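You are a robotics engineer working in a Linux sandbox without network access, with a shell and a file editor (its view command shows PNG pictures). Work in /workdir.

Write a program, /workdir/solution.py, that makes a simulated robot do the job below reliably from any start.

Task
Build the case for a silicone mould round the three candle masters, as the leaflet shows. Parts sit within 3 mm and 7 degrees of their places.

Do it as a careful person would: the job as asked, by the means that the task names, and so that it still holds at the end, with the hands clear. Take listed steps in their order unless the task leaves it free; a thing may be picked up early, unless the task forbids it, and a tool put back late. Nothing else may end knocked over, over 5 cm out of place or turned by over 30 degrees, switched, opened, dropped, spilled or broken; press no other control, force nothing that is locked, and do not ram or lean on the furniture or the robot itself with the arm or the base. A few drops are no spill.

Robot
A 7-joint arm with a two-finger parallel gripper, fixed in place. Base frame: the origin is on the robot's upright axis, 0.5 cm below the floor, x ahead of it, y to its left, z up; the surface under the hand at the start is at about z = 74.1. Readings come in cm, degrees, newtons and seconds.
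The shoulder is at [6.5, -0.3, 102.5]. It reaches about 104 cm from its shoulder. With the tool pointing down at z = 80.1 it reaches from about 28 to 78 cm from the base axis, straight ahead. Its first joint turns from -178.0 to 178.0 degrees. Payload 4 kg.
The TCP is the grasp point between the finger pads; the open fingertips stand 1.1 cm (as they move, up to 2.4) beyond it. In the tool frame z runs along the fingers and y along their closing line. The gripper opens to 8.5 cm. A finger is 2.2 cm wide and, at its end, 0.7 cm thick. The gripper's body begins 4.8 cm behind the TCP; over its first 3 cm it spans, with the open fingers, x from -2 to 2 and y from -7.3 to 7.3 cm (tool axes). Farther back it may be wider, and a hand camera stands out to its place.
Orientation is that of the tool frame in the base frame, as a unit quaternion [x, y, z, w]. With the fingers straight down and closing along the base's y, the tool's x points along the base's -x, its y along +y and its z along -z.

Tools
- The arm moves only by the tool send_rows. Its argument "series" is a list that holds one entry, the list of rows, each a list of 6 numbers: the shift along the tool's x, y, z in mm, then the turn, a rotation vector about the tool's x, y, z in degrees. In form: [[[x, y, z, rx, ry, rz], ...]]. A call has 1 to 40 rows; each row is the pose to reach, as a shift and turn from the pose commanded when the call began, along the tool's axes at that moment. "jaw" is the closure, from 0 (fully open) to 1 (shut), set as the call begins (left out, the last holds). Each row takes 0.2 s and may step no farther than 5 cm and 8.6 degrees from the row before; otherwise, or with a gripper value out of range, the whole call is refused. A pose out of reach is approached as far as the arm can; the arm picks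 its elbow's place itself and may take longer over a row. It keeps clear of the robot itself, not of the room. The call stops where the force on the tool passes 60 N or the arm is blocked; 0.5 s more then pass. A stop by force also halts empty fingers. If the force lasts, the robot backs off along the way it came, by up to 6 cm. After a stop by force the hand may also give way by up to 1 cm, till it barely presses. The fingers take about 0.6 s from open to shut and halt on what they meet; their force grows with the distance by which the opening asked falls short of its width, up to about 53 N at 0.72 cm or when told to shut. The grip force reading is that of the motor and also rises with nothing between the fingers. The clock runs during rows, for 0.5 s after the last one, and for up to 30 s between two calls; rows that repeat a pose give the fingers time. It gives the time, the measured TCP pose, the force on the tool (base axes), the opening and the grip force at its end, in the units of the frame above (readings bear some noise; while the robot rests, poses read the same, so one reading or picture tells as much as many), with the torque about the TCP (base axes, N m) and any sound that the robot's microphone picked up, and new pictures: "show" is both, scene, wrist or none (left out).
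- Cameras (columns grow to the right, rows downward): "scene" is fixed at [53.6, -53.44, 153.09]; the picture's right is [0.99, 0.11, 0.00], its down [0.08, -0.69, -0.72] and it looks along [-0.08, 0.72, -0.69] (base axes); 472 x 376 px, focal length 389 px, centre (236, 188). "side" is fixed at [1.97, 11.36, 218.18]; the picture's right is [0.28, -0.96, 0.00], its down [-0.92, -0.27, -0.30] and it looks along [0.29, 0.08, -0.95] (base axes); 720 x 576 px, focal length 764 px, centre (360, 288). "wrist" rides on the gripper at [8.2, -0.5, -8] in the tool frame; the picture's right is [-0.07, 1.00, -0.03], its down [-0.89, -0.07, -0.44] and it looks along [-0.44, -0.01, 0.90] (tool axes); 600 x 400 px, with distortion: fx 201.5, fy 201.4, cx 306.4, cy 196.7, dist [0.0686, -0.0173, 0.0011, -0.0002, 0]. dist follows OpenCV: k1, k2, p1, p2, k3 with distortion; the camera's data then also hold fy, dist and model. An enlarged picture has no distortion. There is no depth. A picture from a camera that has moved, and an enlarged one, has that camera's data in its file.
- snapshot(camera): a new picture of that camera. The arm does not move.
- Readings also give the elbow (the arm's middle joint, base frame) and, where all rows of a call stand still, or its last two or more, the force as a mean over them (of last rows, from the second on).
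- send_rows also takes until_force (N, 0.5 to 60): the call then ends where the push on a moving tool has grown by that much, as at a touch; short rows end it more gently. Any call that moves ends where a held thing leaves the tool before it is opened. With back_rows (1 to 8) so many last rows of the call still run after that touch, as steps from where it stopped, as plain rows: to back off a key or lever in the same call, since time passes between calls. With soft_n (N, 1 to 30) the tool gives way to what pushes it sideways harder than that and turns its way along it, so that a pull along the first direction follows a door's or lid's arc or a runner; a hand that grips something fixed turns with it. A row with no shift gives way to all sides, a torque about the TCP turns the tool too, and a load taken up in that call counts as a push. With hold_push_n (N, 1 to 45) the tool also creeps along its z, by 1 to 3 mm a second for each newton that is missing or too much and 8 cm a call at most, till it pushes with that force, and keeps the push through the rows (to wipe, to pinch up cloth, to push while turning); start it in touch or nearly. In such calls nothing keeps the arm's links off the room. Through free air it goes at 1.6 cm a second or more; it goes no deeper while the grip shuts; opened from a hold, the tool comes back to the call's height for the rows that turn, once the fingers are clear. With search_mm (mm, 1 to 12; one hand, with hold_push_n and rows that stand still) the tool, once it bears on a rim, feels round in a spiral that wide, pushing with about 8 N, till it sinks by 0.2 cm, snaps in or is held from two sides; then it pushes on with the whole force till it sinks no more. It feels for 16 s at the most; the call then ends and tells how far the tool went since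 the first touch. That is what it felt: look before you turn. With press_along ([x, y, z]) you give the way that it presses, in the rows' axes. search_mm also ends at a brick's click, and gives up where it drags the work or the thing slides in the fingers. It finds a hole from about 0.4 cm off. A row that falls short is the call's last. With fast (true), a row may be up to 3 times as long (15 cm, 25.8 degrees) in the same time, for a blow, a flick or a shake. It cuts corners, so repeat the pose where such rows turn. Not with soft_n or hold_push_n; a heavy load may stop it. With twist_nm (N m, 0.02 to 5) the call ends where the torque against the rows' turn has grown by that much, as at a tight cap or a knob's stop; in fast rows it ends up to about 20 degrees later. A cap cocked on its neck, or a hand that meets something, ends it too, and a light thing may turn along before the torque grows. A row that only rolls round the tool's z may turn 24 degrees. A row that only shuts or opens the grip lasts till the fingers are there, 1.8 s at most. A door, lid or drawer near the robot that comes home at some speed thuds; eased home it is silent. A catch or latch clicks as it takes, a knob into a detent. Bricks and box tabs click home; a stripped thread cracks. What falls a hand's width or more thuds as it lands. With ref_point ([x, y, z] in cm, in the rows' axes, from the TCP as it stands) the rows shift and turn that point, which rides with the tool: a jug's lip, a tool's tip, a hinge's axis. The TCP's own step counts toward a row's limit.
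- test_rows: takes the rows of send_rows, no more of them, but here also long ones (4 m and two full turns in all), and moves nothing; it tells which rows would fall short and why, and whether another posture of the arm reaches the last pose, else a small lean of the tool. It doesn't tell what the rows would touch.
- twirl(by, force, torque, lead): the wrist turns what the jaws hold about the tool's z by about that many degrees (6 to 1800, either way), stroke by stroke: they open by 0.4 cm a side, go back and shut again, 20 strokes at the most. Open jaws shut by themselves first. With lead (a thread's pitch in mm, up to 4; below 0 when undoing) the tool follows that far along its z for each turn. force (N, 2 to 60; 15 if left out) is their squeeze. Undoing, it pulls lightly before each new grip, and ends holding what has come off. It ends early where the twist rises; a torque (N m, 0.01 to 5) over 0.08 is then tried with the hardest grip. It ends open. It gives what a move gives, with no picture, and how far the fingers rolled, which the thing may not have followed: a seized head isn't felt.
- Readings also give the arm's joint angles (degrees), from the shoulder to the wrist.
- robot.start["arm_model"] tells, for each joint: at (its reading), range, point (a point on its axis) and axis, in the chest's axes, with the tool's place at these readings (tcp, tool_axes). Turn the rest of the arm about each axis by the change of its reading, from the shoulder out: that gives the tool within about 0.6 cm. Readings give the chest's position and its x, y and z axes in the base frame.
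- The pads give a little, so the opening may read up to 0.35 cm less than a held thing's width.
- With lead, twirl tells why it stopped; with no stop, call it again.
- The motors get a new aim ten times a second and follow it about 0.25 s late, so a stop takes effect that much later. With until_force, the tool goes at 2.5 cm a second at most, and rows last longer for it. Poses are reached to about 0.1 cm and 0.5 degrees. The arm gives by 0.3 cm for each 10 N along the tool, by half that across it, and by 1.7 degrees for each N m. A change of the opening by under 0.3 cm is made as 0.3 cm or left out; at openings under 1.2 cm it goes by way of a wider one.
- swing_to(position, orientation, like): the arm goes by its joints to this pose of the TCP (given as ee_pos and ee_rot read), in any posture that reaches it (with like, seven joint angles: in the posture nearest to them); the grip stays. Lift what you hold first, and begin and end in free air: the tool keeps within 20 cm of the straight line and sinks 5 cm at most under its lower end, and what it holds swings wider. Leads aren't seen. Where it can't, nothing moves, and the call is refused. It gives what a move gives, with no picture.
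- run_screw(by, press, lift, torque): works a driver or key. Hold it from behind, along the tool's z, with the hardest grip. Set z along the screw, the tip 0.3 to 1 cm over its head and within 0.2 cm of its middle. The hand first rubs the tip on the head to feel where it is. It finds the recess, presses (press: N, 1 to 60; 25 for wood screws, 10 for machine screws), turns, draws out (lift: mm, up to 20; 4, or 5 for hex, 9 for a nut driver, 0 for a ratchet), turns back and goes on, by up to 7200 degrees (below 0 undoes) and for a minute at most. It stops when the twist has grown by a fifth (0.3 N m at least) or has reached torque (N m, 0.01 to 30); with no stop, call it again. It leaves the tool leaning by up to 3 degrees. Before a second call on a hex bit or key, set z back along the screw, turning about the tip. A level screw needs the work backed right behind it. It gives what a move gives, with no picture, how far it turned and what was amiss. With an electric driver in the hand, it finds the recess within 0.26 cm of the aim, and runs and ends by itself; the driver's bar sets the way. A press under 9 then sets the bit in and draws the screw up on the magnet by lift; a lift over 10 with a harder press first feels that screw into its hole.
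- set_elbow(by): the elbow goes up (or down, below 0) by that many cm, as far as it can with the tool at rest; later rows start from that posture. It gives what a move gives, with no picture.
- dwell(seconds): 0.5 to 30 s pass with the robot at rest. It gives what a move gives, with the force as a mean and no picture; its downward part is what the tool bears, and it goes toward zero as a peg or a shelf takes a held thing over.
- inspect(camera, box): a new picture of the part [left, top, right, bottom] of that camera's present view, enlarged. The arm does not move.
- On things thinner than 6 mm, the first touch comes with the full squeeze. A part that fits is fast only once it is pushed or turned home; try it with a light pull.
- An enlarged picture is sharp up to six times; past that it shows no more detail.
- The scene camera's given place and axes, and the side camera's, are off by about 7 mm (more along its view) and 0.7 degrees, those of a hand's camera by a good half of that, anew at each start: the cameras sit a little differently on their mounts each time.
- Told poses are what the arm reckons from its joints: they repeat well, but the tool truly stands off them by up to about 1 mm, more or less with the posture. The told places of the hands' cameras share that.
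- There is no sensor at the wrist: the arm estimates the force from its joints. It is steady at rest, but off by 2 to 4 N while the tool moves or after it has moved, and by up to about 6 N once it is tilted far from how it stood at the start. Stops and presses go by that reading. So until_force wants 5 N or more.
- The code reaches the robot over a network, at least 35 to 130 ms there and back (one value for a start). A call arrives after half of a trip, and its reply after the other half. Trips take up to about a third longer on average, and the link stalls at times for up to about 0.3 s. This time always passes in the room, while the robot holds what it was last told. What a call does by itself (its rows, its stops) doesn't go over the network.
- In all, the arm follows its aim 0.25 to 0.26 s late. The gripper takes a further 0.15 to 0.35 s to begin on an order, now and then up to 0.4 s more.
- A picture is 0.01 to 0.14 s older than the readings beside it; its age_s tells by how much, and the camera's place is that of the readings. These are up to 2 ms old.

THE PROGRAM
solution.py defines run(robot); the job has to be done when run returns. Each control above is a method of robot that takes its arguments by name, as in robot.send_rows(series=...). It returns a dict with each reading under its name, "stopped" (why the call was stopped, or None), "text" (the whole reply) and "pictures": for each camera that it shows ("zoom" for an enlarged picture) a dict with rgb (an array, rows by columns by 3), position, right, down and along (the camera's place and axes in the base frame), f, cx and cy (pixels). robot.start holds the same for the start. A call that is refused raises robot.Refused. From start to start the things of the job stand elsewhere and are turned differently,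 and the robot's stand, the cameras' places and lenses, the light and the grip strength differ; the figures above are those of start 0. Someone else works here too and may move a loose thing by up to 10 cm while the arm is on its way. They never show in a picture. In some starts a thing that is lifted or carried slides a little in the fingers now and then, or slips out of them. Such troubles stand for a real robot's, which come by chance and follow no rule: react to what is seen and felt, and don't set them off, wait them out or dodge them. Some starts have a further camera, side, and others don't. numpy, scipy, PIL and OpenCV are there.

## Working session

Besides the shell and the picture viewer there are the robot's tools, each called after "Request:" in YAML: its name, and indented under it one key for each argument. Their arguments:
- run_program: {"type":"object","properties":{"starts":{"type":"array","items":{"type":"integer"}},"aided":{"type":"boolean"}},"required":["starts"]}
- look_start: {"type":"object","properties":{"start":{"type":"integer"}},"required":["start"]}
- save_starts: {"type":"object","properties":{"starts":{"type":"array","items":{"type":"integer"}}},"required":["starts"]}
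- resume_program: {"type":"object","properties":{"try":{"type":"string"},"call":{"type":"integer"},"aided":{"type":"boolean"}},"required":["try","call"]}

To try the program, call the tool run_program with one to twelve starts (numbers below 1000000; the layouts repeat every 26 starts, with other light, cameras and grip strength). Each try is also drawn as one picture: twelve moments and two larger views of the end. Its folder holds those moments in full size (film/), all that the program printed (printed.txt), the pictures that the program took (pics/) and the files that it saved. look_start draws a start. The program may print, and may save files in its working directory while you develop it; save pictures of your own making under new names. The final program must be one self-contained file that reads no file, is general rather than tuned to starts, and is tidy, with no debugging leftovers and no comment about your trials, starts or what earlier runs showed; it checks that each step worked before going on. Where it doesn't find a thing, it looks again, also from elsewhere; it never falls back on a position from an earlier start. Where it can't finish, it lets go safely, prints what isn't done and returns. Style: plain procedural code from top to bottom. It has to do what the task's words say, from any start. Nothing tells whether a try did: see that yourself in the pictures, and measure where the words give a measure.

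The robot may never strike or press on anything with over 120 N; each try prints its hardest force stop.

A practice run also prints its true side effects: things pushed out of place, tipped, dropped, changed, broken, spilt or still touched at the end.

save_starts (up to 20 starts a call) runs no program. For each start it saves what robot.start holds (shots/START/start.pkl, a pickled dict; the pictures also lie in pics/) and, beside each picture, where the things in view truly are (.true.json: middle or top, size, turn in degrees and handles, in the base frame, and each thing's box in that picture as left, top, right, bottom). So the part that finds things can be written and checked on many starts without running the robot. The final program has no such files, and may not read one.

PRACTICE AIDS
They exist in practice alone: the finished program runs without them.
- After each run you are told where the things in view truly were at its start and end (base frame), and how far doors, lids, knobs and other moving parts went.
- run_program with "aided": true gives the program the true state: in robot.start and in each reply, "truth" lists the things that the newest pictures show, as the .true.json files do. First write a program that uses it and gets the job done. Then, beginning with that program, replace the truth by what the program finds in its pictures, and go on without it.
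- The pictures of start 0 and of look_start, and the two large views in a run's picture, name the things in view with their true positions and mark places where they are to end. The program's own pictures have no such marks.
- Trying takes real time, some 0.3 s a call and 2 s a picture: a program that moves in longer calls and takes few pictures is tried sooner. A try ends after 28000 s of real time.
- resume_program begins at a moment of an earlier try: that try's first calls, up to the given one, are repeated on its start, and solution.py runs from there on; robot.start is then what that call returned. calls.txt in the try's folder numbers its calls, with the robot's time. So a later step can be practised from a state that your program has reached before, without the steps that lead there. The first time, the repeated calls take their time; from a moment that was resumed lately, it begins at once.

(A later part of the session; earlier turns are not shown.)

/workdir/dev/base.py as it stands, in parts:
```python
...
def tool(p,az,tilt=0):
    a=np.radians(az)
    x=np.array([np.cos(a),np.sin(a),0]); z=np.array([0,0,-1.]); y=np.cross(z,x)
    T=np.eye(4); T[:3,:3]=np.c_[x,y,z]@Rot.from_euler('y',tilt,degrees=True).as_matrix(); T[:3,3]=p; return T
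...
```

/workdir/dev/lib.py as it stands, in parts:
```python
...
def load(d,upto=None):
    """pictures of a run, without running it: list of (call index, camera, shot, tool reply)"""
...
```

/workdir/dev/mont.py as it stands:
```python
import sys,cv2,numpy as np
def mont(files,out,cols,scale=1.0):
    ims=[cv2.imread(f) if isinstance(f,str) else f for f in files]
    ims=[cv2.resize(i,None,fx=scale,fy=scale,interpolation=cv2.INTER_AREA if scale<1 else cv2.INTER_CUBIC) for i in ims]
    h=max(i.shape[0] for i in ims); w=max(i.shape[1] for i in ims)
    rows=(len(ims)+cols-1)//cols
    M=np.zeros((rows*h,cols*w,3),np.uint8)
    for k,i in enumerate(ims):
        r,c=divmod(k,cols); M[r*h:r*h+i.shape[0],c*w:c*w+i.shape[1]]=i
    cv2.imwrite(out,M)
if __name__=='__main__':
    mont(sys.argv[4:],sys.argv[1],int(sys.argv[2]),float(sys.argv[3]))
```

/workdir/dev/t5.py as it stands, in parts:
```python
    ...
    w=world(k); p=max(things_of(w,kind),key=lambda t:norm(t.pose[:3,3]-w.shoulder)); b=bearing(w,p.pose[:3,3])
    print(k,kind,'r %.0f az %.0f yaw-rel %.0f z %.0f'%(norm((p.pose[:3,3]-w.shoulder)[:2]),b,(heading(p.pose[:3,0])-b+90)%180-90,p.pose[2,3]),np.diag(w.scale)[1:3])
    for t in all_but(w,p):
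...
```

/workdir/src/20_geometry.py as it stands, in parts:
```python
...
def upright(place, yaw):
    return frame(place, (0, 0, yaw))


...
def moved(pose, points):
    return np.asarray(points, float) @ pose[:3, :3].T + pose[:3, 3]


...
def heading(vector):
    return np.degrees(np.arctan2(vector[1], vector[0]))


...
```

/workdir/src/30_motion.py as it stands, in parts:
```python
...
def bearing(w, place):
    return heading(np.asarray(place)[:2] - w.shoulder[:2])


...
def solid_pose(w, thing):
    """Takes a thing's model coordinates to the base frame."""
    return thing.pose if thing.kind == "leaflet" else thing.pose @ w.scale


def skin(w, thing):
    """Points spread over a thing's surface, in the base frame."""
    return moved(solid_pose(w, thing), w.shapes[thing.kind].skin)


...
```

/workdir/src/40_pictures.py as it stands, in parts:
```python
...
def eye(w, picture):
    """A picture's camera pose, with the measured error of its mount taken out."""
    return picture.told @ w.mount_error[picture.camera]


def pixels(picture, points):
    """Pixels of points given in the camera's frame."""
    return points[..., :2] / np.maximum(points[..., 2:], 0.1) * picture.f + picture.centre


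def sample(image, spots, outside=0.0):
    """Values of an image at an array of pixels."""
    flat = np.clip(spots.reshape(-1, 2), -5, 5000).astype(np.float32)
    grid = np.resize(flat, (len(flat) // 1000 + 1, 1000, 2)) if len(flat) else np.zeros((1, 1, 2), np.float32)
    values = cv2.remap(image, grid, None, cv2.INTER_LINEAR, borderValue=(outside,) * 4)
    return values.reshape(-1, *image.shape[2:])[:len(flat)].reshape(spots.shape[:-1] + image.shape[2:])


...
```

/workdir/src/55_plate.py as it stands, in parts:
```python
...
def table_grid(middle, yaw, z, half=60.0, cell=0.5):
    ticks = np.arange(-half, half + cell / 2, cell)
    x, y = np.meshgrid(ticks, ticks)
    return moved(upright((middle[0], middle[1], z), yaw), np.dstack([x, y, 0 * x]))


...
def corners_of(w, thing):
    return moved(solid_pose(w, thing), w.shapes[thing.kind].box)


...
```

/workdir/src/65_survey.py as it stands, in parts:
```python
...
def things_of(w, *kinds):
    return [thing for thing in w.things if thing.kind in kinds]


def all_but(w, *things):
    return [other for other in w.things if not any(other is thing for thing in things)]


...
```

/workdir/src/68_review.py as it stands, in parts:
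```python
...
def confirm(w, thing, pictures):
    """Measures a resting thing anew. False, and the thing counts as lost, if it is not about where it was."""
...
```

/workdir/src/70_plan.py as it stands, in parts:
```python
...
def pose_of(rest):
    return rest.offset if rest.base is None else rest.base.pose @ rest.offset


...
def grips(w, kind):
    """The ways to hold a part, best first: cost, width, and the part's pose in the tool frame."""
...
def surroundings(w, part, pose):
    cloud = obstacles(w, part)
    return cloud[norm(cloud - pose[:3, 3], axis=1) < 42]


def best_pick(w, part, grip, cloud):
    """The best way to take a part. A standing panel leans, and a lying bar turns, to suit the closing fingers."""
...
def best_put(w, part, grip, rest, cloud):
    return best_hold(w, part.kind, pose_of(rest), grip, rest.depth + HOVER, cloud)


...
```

Request:
run_program:
  starts: [9,22,14,23]
  aided: true

```text
start 9: the program ran to its end; ended at 145 s after 75 calls; force stops 0; side effects: none; picture: runs/015_start9/film.png
truly, at the start (base frame, cm): mould case plate middle [50.3, 35.4, 75.3], turned 7.0 degrees; corner post middle [53.6, 17.0, 78.2], turned -52.0 degrees; corner post middle [50.0, 10.7, 78.2], turned -60.0 degrees; corner post middle [60.3, 7.0, 78.2], turned -103.0 degrees; corner post middle [71.2, -1.4, 78.2], turned -55.0 degrees; bubble candle master middle [25.6, 46.1, 76.6], turned 28.0 degrees; fluted candle master middle [60.4, 64.1, 76.6], turned 171.0 degrees; stepped candle master middle [20.1, 56.3, 76.6], turned -80.0 degrees; long wall panel middle [34.0, 57.0, 77.8], turned 106.0 degrees; short wall panel middle [29.7, 55.8, 77.8], turned 106.0 degrees; tie bar middle [25.6, 73.4, 74.9], turned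 54.0 degrees; long wall panel middle [67.9, 16.0, 77.8], turned 131.0 degrees; short wall panel middle [64.5, 13.0, 77.8], turned 131.0 degrees; tie bar middle [73.7, -12.4, 74.9], turned 16.0 degrees; panel block middle [31.8, 56.4, 75.1], turned -74.0 degrees
truly, at the end (base frame, cm): mould case plate middle [50.3, 35.4, 75.3], turned 7.0 degrees; corner post middle [53.6, 17.0, 78.2], turned -52.0 degrees; corner post middle [50.0, 10.7, 78.2], turned -60.0 degrees; corner post middle [60.3, 7.0, 78.2], turned -103.0 degrees; corner post middle [71.2, -1.4, 78.2], turned -55.0 degrees; bubble candle master middle [44.2, 34.6, 78.1], turned 8.0 degrees; fluted candle master middle [60.4, 64.1, 76.6], turned 171.0 degrees; stepped candle master middle [20.1, 56.3, 76.6], turned -80.0 degrees; long wall panel middle [34.0, 57.0, 77.8], turned 106.0 degrees; short wall panel middle [29.7, 55.8, 77.8], turned 106.0 degrees; tie bar middle [25.6, 73.4, 74.9], turned 54.0 degrees; long wall panel middle [67.9, 16.0, 77.8], turned 131.0 degrees; short wall panel middle [64.5, 13.0, 77.8], turned 131.0 degrees; tie bar middle [73.7, -12.4, 74.9], turned 16.0 degrees; panel block middle [31.8, 56.4, 75.1], turned -74.0 degrees
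Not in place: fluted master, stepped master, corner post, corner post, corner post, corner post, long panel, long panel, short panel, short panel, tie bar, tie bar

start 22: the program ran to its end; ended at 1000 s after 523 calls; force stops 0; side effects: none; picture: runs/015_start22/film.png
truly, at the start (base frame, cm): mould case plate middle [46.8, 20.4, 85.9], turned -136.0 degrees; corner post middle [52.4, 7.1, 89.4], turned -27.0 degrees; corner post middle [20.6, 43.2, 89.4], turned -57.0 degrees; corner post middle [57.1, -0.5, 89.4], turned -82.0 degrees; corner post middle [40.1, 32.7, 89.4], turned -87.0 degrees; bubble candle master middle [44.3, 56.9, 87.5], turned 118.0 degrees; fluted candle master middle [69.8, -6.5, 87.5], turned -133.0 degrees; stepped candle master middle [58.6, 5.8, 87.5], turned 164.0 degrees; long wall panel middle [30.8, 56.8, 88.9], turned 128.0 degrees; short wall panel middle [27.0, 53.8, 88.9], turned 128.0 degrees; tie bar middle [14.9, 54.0, 85.5], turned 10.0 degrees; long wall panel middle [73.5, 8.0, 88.9], turned 140.0 degrees; short wall panel middle [70.4, 4.4, 88.9], turned 140.0 degrees; tie bar middle [88.2, 18.4, 85.5], turned 58.0 degrees
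truly, at the end (base frame, cm): mould case plate middle [46.8, 20.4, 85.9], turned -136.0 degrees; corner post middle [58.1, 24.2, 90.3], turned 46.0 degrees; corner post middle [50.9, 31.6, 90.3], turned -46.0 degrees; corner post middle [35.4, 16.5, 90.3], turned -46.0 degrees; corner post middle [42.6, 9.1, 90.3], turned 45.0 degrees; bubble candle master middle [51.5, 24.9, 89.3], turned 134.0 degrees; fluted candle master middle [46.8, 20.4, 89.4], turned -46.0 degrees; stepped candle master middle [42.1, 15.9, 89.3], turned -136.0 degrees; long wall panel middle [50.4, 16.6, 90.0], turned 44.0 degrees; short wall panel middle [54.5, 27.9, 90.0], turned -46.0 degrees; tie bar middle [54.6, 27.9, 95.0], turned -136.0 degrees; long wall panel middle [43.2, 24.1, 90.0], turned -136.0 degrees; short wall panel middle [39.0, 12.8, 90.0], turned 134.0 degrees; tie bar middle [39.0, 12.8, 95.0], turned 44.0 degrees; panel block middle [28.8, 55.2, 85.7], turned -52.0 degrees
The case is built.

start 14: the program ran to its end; ended at 779 s after 434 calls; force stops 0; side effects: none; picture: runs/015_start14/film.png
truly, at the start (base frame, cm): mould case plate middle [39.3, 53.6, 76.7], turned -89.0 degrees; corner post middle [35.1, 31.9, 80.0], turned -40.0 degrees; corner post middle [38.6, 27.3, 80.0], turned -34.0 degrees; corner post middle [57.9, 19.3, 80.0], turned -63.0 degrees; corner post middle [59.7, 23.4, 80.0], turned -49.0 degrees; bubble candle master middle [31.0, 80.9, 78.2], turned -38.0 degrees; fluted candle master middle [14.5, 57.6, 78.2], turned 0.0 degrees; stepped candle master middle [3.8, 64.0, 78.2], turned 43.0 degrees; long wall panel middle [23.4, 78.6, 79.5], turned 140.0 degrees; short wall panel middle [20.9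, 75.6, 79.5], turned 140.0 degrees; tie bar middle [13.3, 69.3, 76.3], turned -10.0 degrees; long wall panel middle [58.0, 44.2, 79.5], turned 160.0 degrees; short wall panel middle [56.6, 40.5, 79.5], turned 160.0 degrees; tie bar middle [42.5, 29.5, 76.3], turned 38.0 degrees
truly, at the end (base frame, cm): mould case plate middle [34.2, 51.4, 76.7], turned -90.0 degrees; corner post middle [38.4, 60.5, 80.9], turned -90.0 degrees; corner post middle [38.5, 42.4, 80.9], turned 91.0 degrees; corner post middle [29.9, 60.4, 80.9], turned -90.0 degrees; corner post middle [30.0, 42.4, 80.9], turned 0.0 degrees; bubble candle master middle [34.1, 56.8, 79.9], turned 1.0 degrees; fluted candle master middle [34.2, 51.4, 80.0], turned 1.0 degrees; stepped candle master middle [34.2, 46.0, 79.9], turned 0.0 degrees; long wall panel middle [29.9, 51.4, 80.6], turned 90.0 degrees; short wall panel middle [34.2, 42.4, 80.6], turned 0.0 degrees; tie bar middle [34.3, 42.5, 85.3], turned -90.0 degrees; long wall panel middle [38.4, 51.4, 80.6], turned -90.0 degrees; short wall panel middle [34.1, 60.5, 80.6], turned -180.0 degrees; tie bar middle [34.1, 60.5, 85.3], turned -90.0 degrees
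REFUSED swing_to it found no way there; nothing moved
REFUSED swing_to it found no way there; nothing moved
The case is built.

start 23: the program ran to its end; ended at 760 s after 455 calls; force stops 0; side effects: none; picture: runs/015_start23/film.png
truly, at the start (base frame, cm): mould case plate middle [49.7, 4.3, 75.9], turned 134.0 degrees; corner post middle [47.0, -13.0, 78.8], turned -81.0 degrees; corner post middle [56.9, -20.0, 78.8], turned -64.0 degrees; corner post middle [46.5, -22.7, 78.8], turned -48.0 degrees; corner post middle [54.6, -31.8, 78.8], turned -50.0 degrees; bubble candle master middle [44.1, 60.3, 77.2], turned 27.0 degrees; fluted candle master middle [32.0, 47.9, 77.2], turned -49.0 degrees; stepped candle master middle [45.0, 31.4, 77.2], turned -48.0 degrees; long wall panel middle [66.7, 38.0, 78.4], turned 64.0 degrees; short wall panel middle [62.2, 40.1, 78.4], turned 64.0 degrees; tie bar middle [46.6, 45.0, 75.5], turned -76.0 degrees; long wall panel middle [71.2, -20.2, 78.4], turned 84.0 degrees; short wall panel middle [66.3, -19.7, 78.4], turned 84.0 degrees; tie bar middle [88.3, -24.7, 75.5], turned 178.0 degrees; panel block middle [64.5, 39.0, 75.7], turned -116.0 degrees
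truly, at the end (base frame, cm): mould case plate middle [49.7, 4.3, 75.9], turned 134.0 degrees; corner post middle [61.4, -0.1, 79.5], turned -46.0 degrees; corner post middle [53.7, -7.5, 79.5], turned -46.0 degrees; corner post middle [45.8, 16.2, 79.5], turned 43.0 degrees; corner post middle [38.1, 8.8, 79.5], turned 43.0 degrees; bubble candle master middle [45.0, 9.3, 78.7], turned 44.0 degrees; fluted candle master middle [49.8, 4.3, 78.7], turned -136.0 degrees; stepped candle master middle [54.4, -0.6, 78.7], turned -136.0 degrees; long wall panel middle [45.9, 0.6, 79.3], turned -46.0 degrees; short wall panel middle [57.6, -3.8, 79.3], turned 44.0 degrees; tie bar middle [42.0, 12.5, 83.4], turned -47.0 degrees; long wall panel middle [53.6, 8.1, 79.3], turned 134.0 degrees; short wall panel middle [42.0, 12.5, 79.3], turned -136.0 degrees; tie bar middle [57.6, -3.8, 83.4], turned 134.0 degrees; panel block middle [64.4, 39.1, 75.7], turned -116.0 degrees
The case is built.
```

```bash
cd /workdir && cut -c1-170 runs/015_start9/log.txt; for s in 22 14 23; do echo "=== $s"; grep -E "touch|ink|\['|==|LOST|FAILED|REVIEW|search|TRUTH|SLID" runs/015_start$s/log.txt | cut -c1-150 | grep -vE "cost [2-4] pick"; done
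```

```text
[23] still [ 0.   -0.03  0.04  0.08  0.    0.04] [216] [222]
[24] touch True -0.01
[44] ink [(1.0, 17), (1.0, 37), (1.0, 58)]
[54] ['bubble', 'fluted', 'stepped'] ['wrist', 'scene'] [1.03 1.03 0.94 1.  ] 
[54] == bubble 96.2 cost 3 pick [0. 0.] put [0. 0.] x0.0 w4.3 r50 -> seat
[57] confirm bubble [-0.02  0.01  0.03 -0.02  0.06 -0.15] [130 127] [133 136]
[60] still [-0.05  0.05  0.06  0.26 -0.6   0.08] [119] [129]
[65] base [-0.    0.01  0.02  0.01] [113] [113]
[67] hold  [-0.02 -0.    0.08  0.01 -0.11  0.11] [80 60] [117  65]
[69] down stopped in row 5: the force on [-0.01  0.03  0.11] [1.1, 0.8, -0.7] 4.29
[74] confirm bubble [-0.03  0.01  0.09 -0.04  0.14  0.03] [121 133] [131 147]
[74] == fluted 129.9 None
=== 22
[24] touch True -0.02
[44] ink [(1.0, 18), (1.0, 40), (1.0, 59)]
[54] ['bubble', 'fluted', 'stepped'] ['wrist', 'scene'] [1.08 1.08 1.14 1.  ] 
[62] GRASP FAILED stopped in row 7: the held thing left the tool; the commanded pose is now the measured one 3.83 8.67
[65] REVIEW [43.54 55.91 93.17]
[72] search bubble 0.92 (array([44.25, 56.47, 87.43]), array([0., 0., 1.]))
[73] TRUTH bubble candle master [44.3, 56.4, 87.5] 120.0 0 z0 0.1
[73] TRUTH panel block [28.9, 55.3, 85.7] -52.0 0 z0 0.1
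[113] == stepped 206.1 cost 13 pick [0. 0.] put [0. 0.] x0.0 w2.0 r53 -> seat
[144] REVIEW [42.54  9.19 97.67]
[154] TRUTH corner post [32.6, 16.2, 100.3] -126.0 35 z0 11.1
[154] == post 283.4 cost 1 pick held put [0. 0.] x0.0 w2.2 r31 -> seat
[157] REVIEW [42.47  9.26 97.61]
[167] == post 313.5 cost 16 pick held put [0. 0.] x0.0 w2.2 r31 -> TABLE[0. 0. 1.]
[170] REVIEW [45.72 42.37 97.58]
[178] TRUTH corner post [33.4, 42.7, 100.2] -97.0 32 z0 11.0
[178] == post 341.6 cost 16 pick held put [0. 0.] x0.0 w2.2 r51 -> TABLE[0. 0. 1.]
[181] REVIEW [45.71 42.47 97.54]
[189] == post 368.3 cost 16 pick held put [0. 0.] x0.0 w2.2 r51 -> TABLE[0. 0. 1.]
[192] REVIEW [45.7  42.38 97.57]
[200] TRUTH corner post [33.1, 42.6, 100.1] -97.0 28 z0 10.8
[200] == post 395.1 cost 16 pick held put [0. 0.] x0.0 w2.2 r51 -> TABLE[0. 0. 1.]
[203] REVIEW [45.75 42.41 97.58]
[211] TRUTH corner post [32.9, 42.7, 99.9] -97.0 26 z0 10.5
[211] == post 421.8 cost 16 pick held put [0. 0.] x0.0 w2.2 r51 -> TABLE[0. 0. 1.]
[214] REVIEW [45.69 42.46 97.67]
[222] == post 448.6 cost 16 pick held put [0. 0.] x0.0 w2.2 r51 -> TABLE[0. 0. 1.]
[225] REVIEW [45.76 42.51 97.69]
[233] TRUTH corner post [32.5, 42.9, 99.9] -97.0 19 z0 10.4
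[233] == post 475.5 cost 16 pick held put [0. 0.] x0.0 w2.2 r51 -> TABLE[0. 0. 1.]
[234] LOST the held thing left the tool; the commanded pose is now the measured one 0.0
[237] REVIEW [41.68 43.45 97.14]
[247] search post 0.93 (array([38.73, 35.49, 85.64]), array([-1.  ,  0.01, -0.01]))
[247] search post 0.94 (array([38.22, 26.71, 85.69]), array([-0.,  1.,  0.]))
[248] TRUTH corner post [38.8, 35.5, 85.7] 50.0 90 z0 0.1
[248] TRUTH corner post [38.3, 26.7, 85.7] -16.0 90 z0 0.1
[248] == post 502.0 cost 49 pick [0. 0.] put [0. 0.] x-2.4 w2.2 r46 -> TABLE[-1.  0.  0.]
[260] hold SLID [-0.08  0.06 -0.77  0.03  0.25  0.04] [ 78 114] [ 90 116]
[270] == post 553.1 cost 12 pick [45.  0.] put [-45.   0.] x1.7 w2.2 r66 -> seat
[299] GRASP FAILED stopped in row 7: the held thing left the tool; the commanded pose is now the measured one 0.0 9.68
[302] REVIEW [52.26  7.19 94.26]
[311] search post 0.85 (array([52.33,  7.28, 89.37]), array([0., 0., 1.]))
[312] TRUTH corner post [38.4, 35.7, 85.7] 39.0 90 z0 0.1
[312] TRUTH panel block [71.9, 6.2, 85.7] -40.0 0 z0 0.1
[352] == post 711.0 cost 15 pick [30.  0.] put [-60.   0.] x2.1 w2.2 r53 -> seat
[400] hold SLID [-0.26  0.07 -0.06  0.11  2.6  -0.23] [105 213] [113 219]
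[440] hold SLID [-0.13  0.05  0.28  0.05  0.2  -0.1 ] [ 96 133] [104 134]
[491] == tie 953.4 cost 6 pick [40.  0.] put [40. -0.] x-0.9 w2.2 r84 -> seat
[513] REVIEW [46.71 20.41 84.52]
=== 14
[23] touch False 1.62
[49] touch True 0.02
[71] ink [(1.0, 17), (1.0, 38), (0.99, 59)]
[81] ['bubble', 'fluted', 'stepped'] ['wrist', 'scene'] [0.9  0.9  1.08 1.  ] 
[81] == bubble 154.9 cost 13 pick [25.  0.] put [25.  0.] x-1.1 w3.7 r85 -> seat
[89] GRASP FAILED stopped in row 7: the held thing left the tool; the commanded pose is now the measured one 0.0 8.38
[92] REVIEW [30.81 79.64 83.97]
[101] search bubble 0.93 (array([32.06, 79.36, 78.36]), array([0., 0., 1.]))
[102] TRUTH mould case plate [34.2, 51.4, 76.7] -90.0 0 z0 -0.1
[102] TRUTH bubble candle master [32.0, 79.4, 78.2] -21.0 0 z0 -0.1
[102] TRUTH panel block [22.1, 77.1, 76.5] -40.0 0 z0 -0.1
[102] == bubble 193.0 cost 14 pick [25.  0.] put [25.  0.] x-1.1 w3.7 r84 -> seat
[115] hold SLID [-0.48  0.01 -0.87  0.05  6.15 -0.07] [96 70] [96 70]
[139] hold SLID [ 0.06  0.04 -0.19 -0.33 -5.58 -0.19] [33 34] [61 35]
[143] hold SLID [ 0.02  0.01  0.05  0.06 -0.76 -0.08] [34 34] [59 37]
[170] REVIEW [34.16 51.41 88.02]
[180] TRUTH fluted candle master [18.8, 48.8, 96.2] -79.0 35 z0 17.3
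[180] TRUTH panel block [57.3, 42.3, 76.5] -20.0 0 z0 -0.1
[185] hold SLID [-0.06 -0.05 -0.46  0.49 -0.03  0.17] [30 38] [57 42]
[209] hold SLID [-0.07  0.01 -0.13  0.16  2.03  0.12] [73 31] [82 33]
[322] == long 544.4 cost 12 pick [40.  1.] put [40.  0.] x-3.0 w0.4 r81 -> seat
[342] == short 583.2 cost 6 pick [0. 0.] put [ 0. -0.] x0.0 w0.4 r65 -> seat
[362] == short 626.5 cost 8 pick [25.  0.] put [25. -0.] x0.3 w0.4 r77 -> seat
[423] REVIEW [34.17 51.37 75.48]
=== 23
[24] touch True 0.12
[58] ink [(1.0, 18), (1.0, 39), (1.0, 61)]
[68] ['bubble', 'fluted', 'stepped'] ['wrist', 'scene'] [1.13 1.13 0.94 1.  ] 
[121] hold SLID [-0.01  0.01 -0.12 -0.31  1.03 -0.04] [70 25] [93 25]
[221] hold SLID [-0.22  0.05 -0.24  0.15 -0.93 -0.38] [113 216] [129 218]
[245] hold SLID [-0.12 -0.01 -0.21  0.08  0.22  0.23] [118 183] [137 188]
[305] hold SLID [-0.14 -0.   -0.21  0.07  1.23  0.06] [107  62] [112  62]
[312] == tie 528.2 cost 18 pick [40. -0.] put [40.  0.] x-0.9 w2.3 r86 -> seat
[355] REVIEW [57.45 -3.9  85.93]
[365] TRUTH tie bar [47.6, 10.5, 92.7] -155.0 5 z0 16.5
[365] TRUTH panel block [68.7, -20.0, 75.7] -96.0 0 z0 -0.1
[365] == tie 596.4 cost 5 pick held put [40. -0.] x-0.9 w2.3 r43 -> seat
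[398] REVIEW [57.53 -3.92 85.86]
[408] == tie 648.8 cost 16 pick held put [40. -0.] x-0.9 w2.3 r43 -> TABLE[0. 0. 1.]
[413] hold SLID [ 0.25  0.   -0.75  0.2  -7.5  -0.83] [ 8 95] [ 94 104]
[444] REVIEW [49.81  4.35 74.76]
```

```bash
cd /workdir && cat > dev/calls.py <<'EOF'
import sys,pickle,numpy as np,re
d=sys.argv[1] if '/' in sys.argv[1] else 'runs/'+sys.argv[1]; a,b=map(int,sys.argv[2:4])
start,log=pickle.load(open(d+'/log.pkl','rb')); L=open(d+'/log.txt').read().splitlines()
for i in range(a,b):
    for l in L:
        if l.startswith('[%d]'%i): print('   ',l[:150])
    n,k,r=log[i]
    if isinstance(r,str): print(i,n,'REFUSED',r); continue
    if 'ee_pos' in r and n not in('inspect','snapshot'): print(i,n[:5],len(k['series'][0]) if 'series' in k else '',{q:round(v,2) for q,v in k.items() if q in('jaw','until_force')} or '',r['ee_pos'],'F',r['force'],'g',r['finger_gap'],r['gripper_force'],np.round(r['joint angles']).astype(int) if len(sys.argv)>4 else '',(r['stopped'] or '')[:90])
EOF
python3 dev/calls.py 015_start22 131 146 j; python3 dev/calls.py 015_start22 167 171 j; python3 dev/calls.py 015_start14 133 171 | grep -v "^1.*send_ [12] "
```

```text
    [133] confirm stepped [ 0.05 -0.01  0.05 -0.13 -0.02 -0.18] [ 99 120] [ 99 121]
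    [133] == post 240.2 cost 2 pick [0. 0.] put [0. 0.] x0.0 w2.2 r46 -> seat
133 swing   [20.46, 43.21, 104.76] F [1.7, 1.7, 0.7] g 8.53 0.1 [ 70  21  -3  81   1  79 -39] 
    [136] confirm post [ 0.02 -0.02  0.05  0.03  0.11 -0.24] [214 202] [224 212]
136 send_ 6 {'jaw': 0.51} [20.49, 43.19, 104.78] F [1.8, 1.6, 0.5] g 4.21 0.0 [ 70  21  -3  81   1  79 -39] 
137 send_ 8 {'until_force': 12} [20.51, 43.23, 91.78] F [0.8, 0.0, 0.4] g 4.21 0.0 [ 70  27  -2  96   1  57 -39] 
    [139] still [ 0.02  0.04  0.08  0.06 -0.18 -1.1 ] [187] [206]
139 send_ 6 {'jaw': 1.0} [20.51, 43.23, 91.79] F [1.0, -0.1, 0.7] g 2.15 42.2 [ 70  27  -1  96   1  57 -39] 
140 send_ 9  [20.56, 43.16, 104.83] F [-1.5, 1.3, -0.3] g 1.07 42.6 [ 70  20  -2  81   1  79 -39] 
141 swing   [42.5, 9.19, 104.78] F [0.7, 0.8, 0.2] g 1.07 43.0 [16 10  3 95 -1 75 31] 
142 send_ 5 {'until_force': 12} [42.5, 9.23, 97.97] F [0.5, 1.4, -0.3] g 1.07 42.7 [ 16  13   2 104  -1  62  31] stopped in row 4: the force on the tool changed by as much as was asked; the commanded pos
143 send_ 6  [42.51, 9.18, 104.91] F [0.6, -1.2, -1.5] g 1.07 43.5 [16 10  2 95  0 75 31] 
    [144] REVIEW [42.54  9.19 97.67]
144 swing   [44.48, -0.51, 111.67] F [-0.7, 0.9, -1.0] g 1.07 42.5 [-16  16   1  79 -19  96 -60] 
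    [167] == post 313.5 cost 16 pick held put [0. 0.] x0.0 w2.2 r31 -> TABLE[0. 0. 1.]
167 swing   [45.71, 42.51, 104.77] F [0.0, -0.7, -0.6] g 1.07 42.8 [47 40 -1 49  0 91  0] 
168 send_ 6 {'until_force': 12} [45.72, 42.46, 96.15] F [0.2, -0.8, 0.5] g 1.07 42.9 [46 41 -1 62  1 77  0] stopped in row 5: the force on the tool changed by as much as was asked; the commanded pos
169 send_ 7  [45.72, 42.37, 104.82] F [1.5, 1.2, -0.8] g 1.07 42.6 [46 39 -1 49  1 91  0] 
    [170] REVIEW [45.72 42.37 97.58]
170 swing   [51.34, 57.23, 107.55] F [-0.4, 0.4, -0.4] g 1.07 42.7 [ 58  48   3  33  11  79 -98] 
133 send_ 9  [14.45, 57.61, 90.64] F [0.1, -1.3, -3.3] g 3.75 73.3  
134 swing   [34.24, 51.44, 90.54] F [2.0, 0.2, -1.0] g 3.75 72.8  
135 send_ 4 {'until_force': 12} [34.19, 51.44, 81.35] F [2.8, 0.6, -0.9] g 3.75 73.2  
    [137] base [ 0.   -0.    0.02 -0.02] [128] [128]
    [139] hold SLID [ 0.06  0.04 -0.19 -0.33 -5.58 -0.19] [33 34] [61 35]
    [141] base [ 0.    0.01  0.03 -0.03] [131] [131]
    [143] hold SLID [ 0.02  0.01  0.05  0.06 -0.76 -0.08] [34 34] [59 37]
144 send_ 5 {'until_force': 7} [34.25, 51.68, 80.24] F [0.0, 2.2, -0.6] g 3.75 73.1  stopped in row 5: the force on the tool changed by as much as was asked; the commanded pos
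    [145] down stopped in row 5: the force on [0.03 0.01 0.33] [0.0, 2.2, -0.6] 3.75
    [147] base [ 0.    0.    0.02 -0.03] [131] [131]
    [149] hold  [-0.    0.   -0.04  0.03  0.02  0.  ] [34 36] [59 38]
150 send_ 5 {'until_force': 7} [34.19, 51.65, 80.22] F [-0.2, 1.1, 1.6] g 3.75 73.0  stopped in row 5: the force on the tool changed by as much as was asked; the commanded pos
    [151] down stopped in row 5: the force on [-0.    0.06  0.29] [-0.2, 1.1, 1.6] 3.75
    [153] base [-0.   -0.06 -0.   -0.  ] [132] [132]
    [155] hold  [ 0.    0.01 -0.    0.02 -0.02 -0.  ] [34 34] [59 39]
156 send_ 5 {'until_force': 7} [34.27, 51.62, 80.24] F [-0.5, 0.4, 1.7] g 3.75 72.9  stopped in row 5: the force on the tool changed by as much as was asked; the commanded pos
    [157] down stopped in row 5: the force on [-0.06 -0.06  0.32] [-0.5, 0.4, 1.7] 3.75
    [159] base [-0.   -0.03  0.01 -0.01] [133] [133]
    [161] hold  [ 0.    0.01  0.    0.02 -0.01  0.01] [36 34] [60 38]
162 send_ 5 {'until_force': 7} [34.26, 51.65, 80.24] F [2.6, -2.0, 0.3] g 3.75 73.4  stopped in row 4: the force on the tool changed by as much as was asked; the commanded pos
    [163] down stopped in row 4: the force on [ 0.   -0.02  0.31] [2.6, -2.0, 0.3] 3.75
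    [165] base [ 0.   -0.02  0.02 -0.  ] [131] [131]
    [167] hold  [-0.    0.01  0.02  0.03 -0.07  0.01] [34 35] [60 38]
168 send_ 5 {'until_force': 7} [34.26, 51.67, 80.23] F [1.6, -0.1, 2.2] g 3.75 73.5  stopped in row 5: the force on the tool changed by as much as was asked; the commanded pos
    [169] down stopped in row 5: the force on [0.02 0.01 0.32] [1.6, -0.1, 2.2] 3.75
169 send_ 8  [34.26, 51.63, 90.71] F [1.3, 0.9, -0.6] g 3.75 72.9  
    [170] REVIEW [34.16 51.41 88.02]
170 swing   [43.94, 46.47, 103.14] F [0.8, 0.0, -1.0] g 3.75 74.0  
```

```bash
cd /workdir && python3 dev/calls.py 015_start23 312 342;  python3 dev/calls.py 015_start23 408 424
```

```text
    [312] confirm tie [ 0.05  0.01  0.13  0.14  0.08 -0.28] [147  96] [156  97]
    [312] == tie 528.2 cost 18 pick [40. -0.] put [40.  0.] x-0.9 w2.3 r86 -> seat
312 swing   [88.03, -23.9, 88.69] F [-0.2, 1.3, -0.8] g 8.51 0.1  
    [315] confirm tie [-0.07  0.21  0.32 -0.06  0.07  0.08] [124 110] [140 113]
315 send_ 6 {'jaw': 0.05} [88.03, -23.9, 88.61] F [0.0, 0.9, -0.4] g 8.04 0.0  
316 send_ 7 {'until_force': 12} [87.77, -23.93, 77.73] F [-0.6, 2.9, -0.3] g 8.04 0.1  
    [318] still [ 0.06  0.04 -0.24  0.09 -0.46 -0.02] [115] [119]
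318 send_ 6 {'jaw': 1.0} [87.94, -23.94, 78.34] F [1.1, 1.6, 3.2] g 2.53 44.0  
319 send_ 8  [87.69, -23.97, 88.61] F [1.3, 1.3, -2.4] g 2.49 43.2  
320 swing   [87.7, -23.98, 92.58] F [0.7, 1.0, -1.8] g 2.49 44.1  
321 swing   [70.17, -12.71, 86.69] F [-0.1, -0.7, -2.2] g 2.49 44.1  
322 swing   [57.09, -4.42, 92.63] F [1.3, -1.2, -1.4] g 2.49 43.6  
323 swing   [57.04, -4.39, 88.58] F [-0.5, 0.7, -0.9] g 2.49 43.5  
324 send_ 1 {'until_force': 12} [57.08, -4.39, 87.17] F [1.4, -0.3, 4.5] g 2.49 43.6  
    [326] base [-0.01 -0.07 -0.01 -0.01] [71] [82]
    [328] hold  [ 0.   -0.02  0.    0.03 -0.   -0.05] [28  0] [91  0]
328 send_ 1  [57.1, -4.38, 87.16] F [1.0, -0.4, 10.5] g 2.49 43.7  
329 send_ 5 {'until_force': 7} [57.04, -4.4, 87.16] F [0.8, -0.5, 1.0] g 2.49 43.9  stopped in row 2: the force on the tool changed by as much as was asked; the commanded pos
    [330] down stopped in row 2: the force on [ 0.08 -0.01  1.99] [0.8, -0.5, 1.0] 2.49
330 send_ 1 {'until_force': 12} [57.09, -4.5, 87.19] F [2.0, 0.2, 3.9] g 2.43 43.7  
    [332] base [-0.02 -0.08 -0.01  0.02] [61] [70]
    [334] hold  [ 0.   -0.02 -0.    0.03 -0.    0.  ] [23  0] [87  0]
334 send_ 1  [57.06, -4.47, 87.19] F [2.0, -0.9, 13.2] g 2.43 44.4  
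335 send_ 5 {'until_force': 7} [57.02, -4.46, 87.2] F [1.2, -0.2, 0.7] g 2.43 43.7  stopped in row 3: the force on the tool changed by as much as was asked; the commanded pos
    [336] down stopped in row 3: the force on [ 0.03 -0.04  2.03] [1.2, -0.2, 0.7] 2.43
336 send_ 1 {'until_force': 12} [56.94, -4.45, 87.2] F [0.8, -1.2, 5.6] g 2.43 44.2  
    [338] base [-0.02 -0.07 -0.01  0.04] [53] [58]
    [340] hold  [ 0.    0.    0.   -0.01 -0.01  0.03] [23  0] [86  0]
340 send_ 1  [56.96, -4.47, 87.19] F [-0.1, -0.8, 12.1] g 2.43 43.7  
341 send_ 5 {'until_force': 7} [57.02, -4.46, 87.18] F [0.7, 0.4, 0.9] g 2.43 43.3  stopped in row 3: the force on the tool changed by as much as was asked; the commanded pos
    [408] == tie 648.8 cost 16 pick held put [40. -0.] x-0.9 w2.3 r43 -> TABLE[0. 0. 1.]
408 swing   [43.88, 21.04, 93.82] F [0.7, 0.4, -0.9] g 2.36 43.7  
409 swing   [40.72, 35.47, 88.61] F [-2.1, 0.0, -3.2] g 2.36 43.4  
410 send_ 5 {'until_force': 12} [40.73, 35.39, 78.34] F [0.2, -0.4, 1.8] g 2.36 44.0  
    [413] hold SLID [ 0.25  0.   -0.75  0.2  -7.5  -0.83] [ 8 95] [ 94 104]
413 send_ 2 {'until_force': 12} [40.5, 35.37, 79.08] F [0.1, -1.1, -2.0] g 2.36 44.2  
    [416] hold  [ 0.   -0.02 -0.01  0.04 -0.39 -0.48] [ 30 102] [ 86 110]
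416 send_ 1  [40.6, 35.48, 78.93] F [0.4, -1.3, 0.3] g 2.32 43.8  
417 send_ 3 {'until_force': 7} [40.57, 35.42, 78.48] F [-0.5, -0.7, -1.2] g 2.32 43.4  stopped in row 3: the force on the tool changed by as much as was asked; the commanded pos
    [418] down stopped in row 3: the force on [-0.08 -0.02  0.15] [-0.5, -0.7, -1.2] 2.32
418 send_ 6 {'jaw': 0.5} [40.48, 35.39, 78.47] F [-0.8, -0.2, -2.9] g 4.28 0.1  
419 send_ 7  [40.47, 35.38, 88.03] F [-2.0, -0.2, -2.0] g 4.28 0.1  
420 send_ 6 {'jaw': 0.0} [40.48, 35.38, 87.99] F [-1.9, -0.3, -1.7] g 8.51 0.1  
    [423] confirm tie [ 0.12 -0.06 -0.    0.03  0.18 -4.11] [140 156] [140 156]
    [423] == tie 688.3 cost 2 pick [0. 0.] put [ 0. -0.] x0.0 w2.3 r49 -> seat
423 swing   [39.68, 35.41, 88.58] F [-1.4, 0.7, 0.0] g 8.51 0.0  
```

```bash
cd /workdir && cat >> dev/lib.py <<'EOF'
def LOG(*a): print('   ',*a)
def calls(d,idx,wfile=None):
    """world + pictures taken at these call numbers"""
    w,pic,out,log=load(d)
    if wfile: vars(w).update(pickle.load(open('/workdir/runs/%s/%s'%(d,wfile),'rb'))); w.held=None
    return w,[pic(j) for i in idx for j in range(len(out)) if out[j][0]==i]
EOF
python3 - <<'EOF'
import sys; sys.path.insert(0,'dev')
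from lib import *
ims=[]
for d,idx in (('015_start14',(137,138)),('015_start23',(326,327,411,412))):
    w,P=calls(d,idx)
    for p in P: print(p.rgb.shape,p.f,p.f/norm(eye(w,p)[:3,3]-p.tool[:3,3])); ims.append(cv2.resize(p.raw[:,:,::-1],(540,380),interpolation=cv2.INTER_AREA))
mont(ims,'pics/m1.png',2)
EOF
```

```text
(396, 600, 3) 463.9 40.69776740014865
(376, 472, 3) 2450.7 24.075185673733614
(396, 600, 3) 339.5 27.18781009221005
(376, 472, 3) 2467.3 23.919904294394886
(396, 600, 3) 339.5 27.187810092210064
(376, 472, 3) 2464.7 18.79173049448397
```

View /workdir/pics/m1.png

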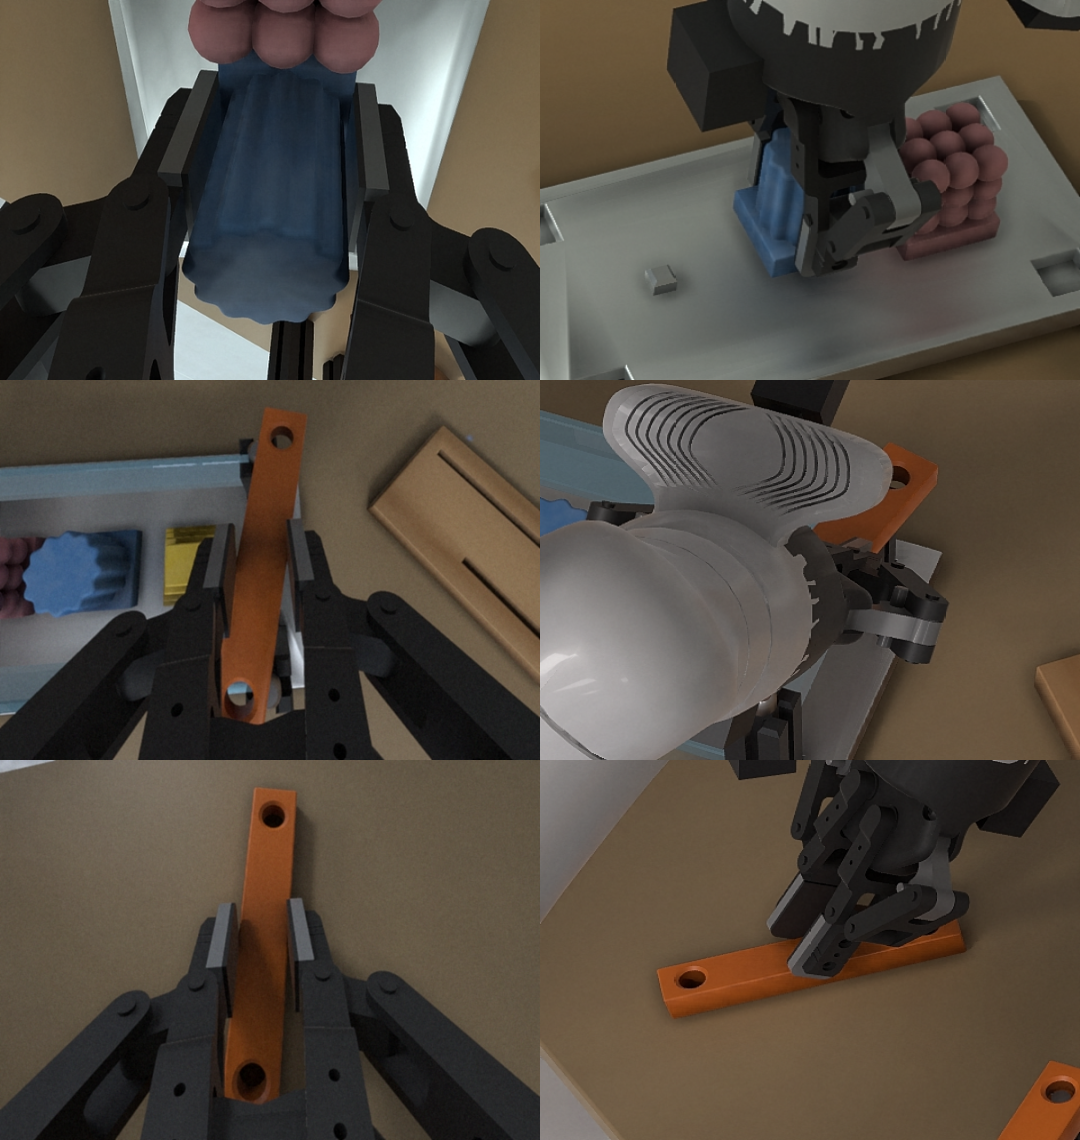

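```bash
cd /workdir && python3 - <<'EOF'
import sys; sys.path.insert(0,'dev')
from lib import *
w,pic,out,log=load('015_start9')
p=things_of(w,'fluted')[0]; b=bearing(w,p.pose[:3,3])
print('r %.0f az %.0f yaw-rel %.0f'%(norm((p.pose[:3,3]-w.shoulder)[:2]),b,(heading(p.pose[:3,0])-b+45)%90-45))
R=upright(p.pose[:3,3],b)
for t in all_but(w,p):
    d=norm(skin(w,t)-p.pose[:3,3]-(0,0,5),axis=1)
    if d.min()<16: print('    ',t.kind,'%.1f'%d.min(),moved(inv(R),skin(w,t)[d.argmin()]))
print(moved(inv(R),corners_of(w,w.leaflet))[[0,1,4,5]])
seat=w.seats[1]
for g in grips(w,'fluted'):
    a=best_pick(w,p,g,surroundings(w,p,p.pose)).cost; c=best_pick(w,p,g,np.zeros((0,3))).cost
    if np.isfinite(c): print(round(np.degrees(np.arcsin(inv(g.pose)[2,0]))),round(g.width,1),a,round(c,1),best_put(w,p,g,seat,surroundings(w,p,pose_of(seat))).cost)
# top views of the fluted master
ims=[]
for d in ('015_start22','015_start23','015_start14'):
    w,pic,out,log=load(d); f=things_of(w,'fluted')[0]
    L=[l for l in open('runs/%s/log.txt'%d) if 'confirm fluted' in l]; i=int(L[0][1:L[0].index(']')])
    w,P=calls(d,[i-2],'w0.pkl'); f=things_of(w,'fluted')[0]; confirm(w,f,P)
    g=table_grid((0,0),0,5.0,2.5,.0166); im=sample(P[0].rgb,pixels(P[0],moved(inv(eye(w,P[0]))@solid_pose(w,f),g)))
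    im=np.clip(im[:,:,::-1]*1.5,0,255).astype('uint8').copy(); cv2.circle(im,(150,150),int(1.9/.0166),(0,255,0)); ims.append(im)
w,pic,out,log=load('014_start11'); k,old,a,b=pickle.load(open('runs/014_start11/drops.pkl','rb'))[-1]
for j in [j for j in range(len(out)) if a<=out[j][0]<b][-3:]:
    p=pic(j); g=table_grid((74.3,.8),0,74,7,.0465); ims.append(np.clip(sample(p.rgb,pixels(p,moved(inv(eye(w,p)),g)))[:,:,::-1]*1.3,0,255).astype('uint8'))
mont(ims,'pics/m1.png',3)
EOF
```

```text
r 84 az 50 yaw-rel 31
     leaflet 5.8 [-2.11 -5.43  4.88]
[[ -4.56  -4.44   0.62]
 [ 10.15 -10.38  26.17]
 [-20.33 -43.6    0.6 ]
 [ -5.61 -49.54  26.16]]
33 4.3 inf 1.1 inf
40 4.3 inf 1.2 inf
-30 4.3 inf 1.3 1.963018089882477
47 4.3 inf 1.2 inf
-37 4.3 inf 1.3 3.688290722616026
33 3.9 inf 1.4 1.5395980966628557
40 3.9 inf 1.4 1.6075825758310973
-30 3.9 inf 1.6 1.4645563780662179
47 3.9 inf 1.5 1.6070575036213386
55 3.9 inf 1.5 6.059114984340594
-37 3.9 inf 1.6 1.3876173036196315
62 3.9 inf 1.4 6.074995464028724
-45 3.9 inf 1.5 1.6405812376751734
    confirm fluted [-0.03  0.05  0.03  0.08  0.06  0.1 ] [88] [107]
    confirm fluted [-0.   -0.03 -0.05 -0.06 -0.04  0.01] [86] [105]
    confirm fluted [-0.01  0.02 -0.01  0.06 -0.05  0.07] [97] [112]
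```

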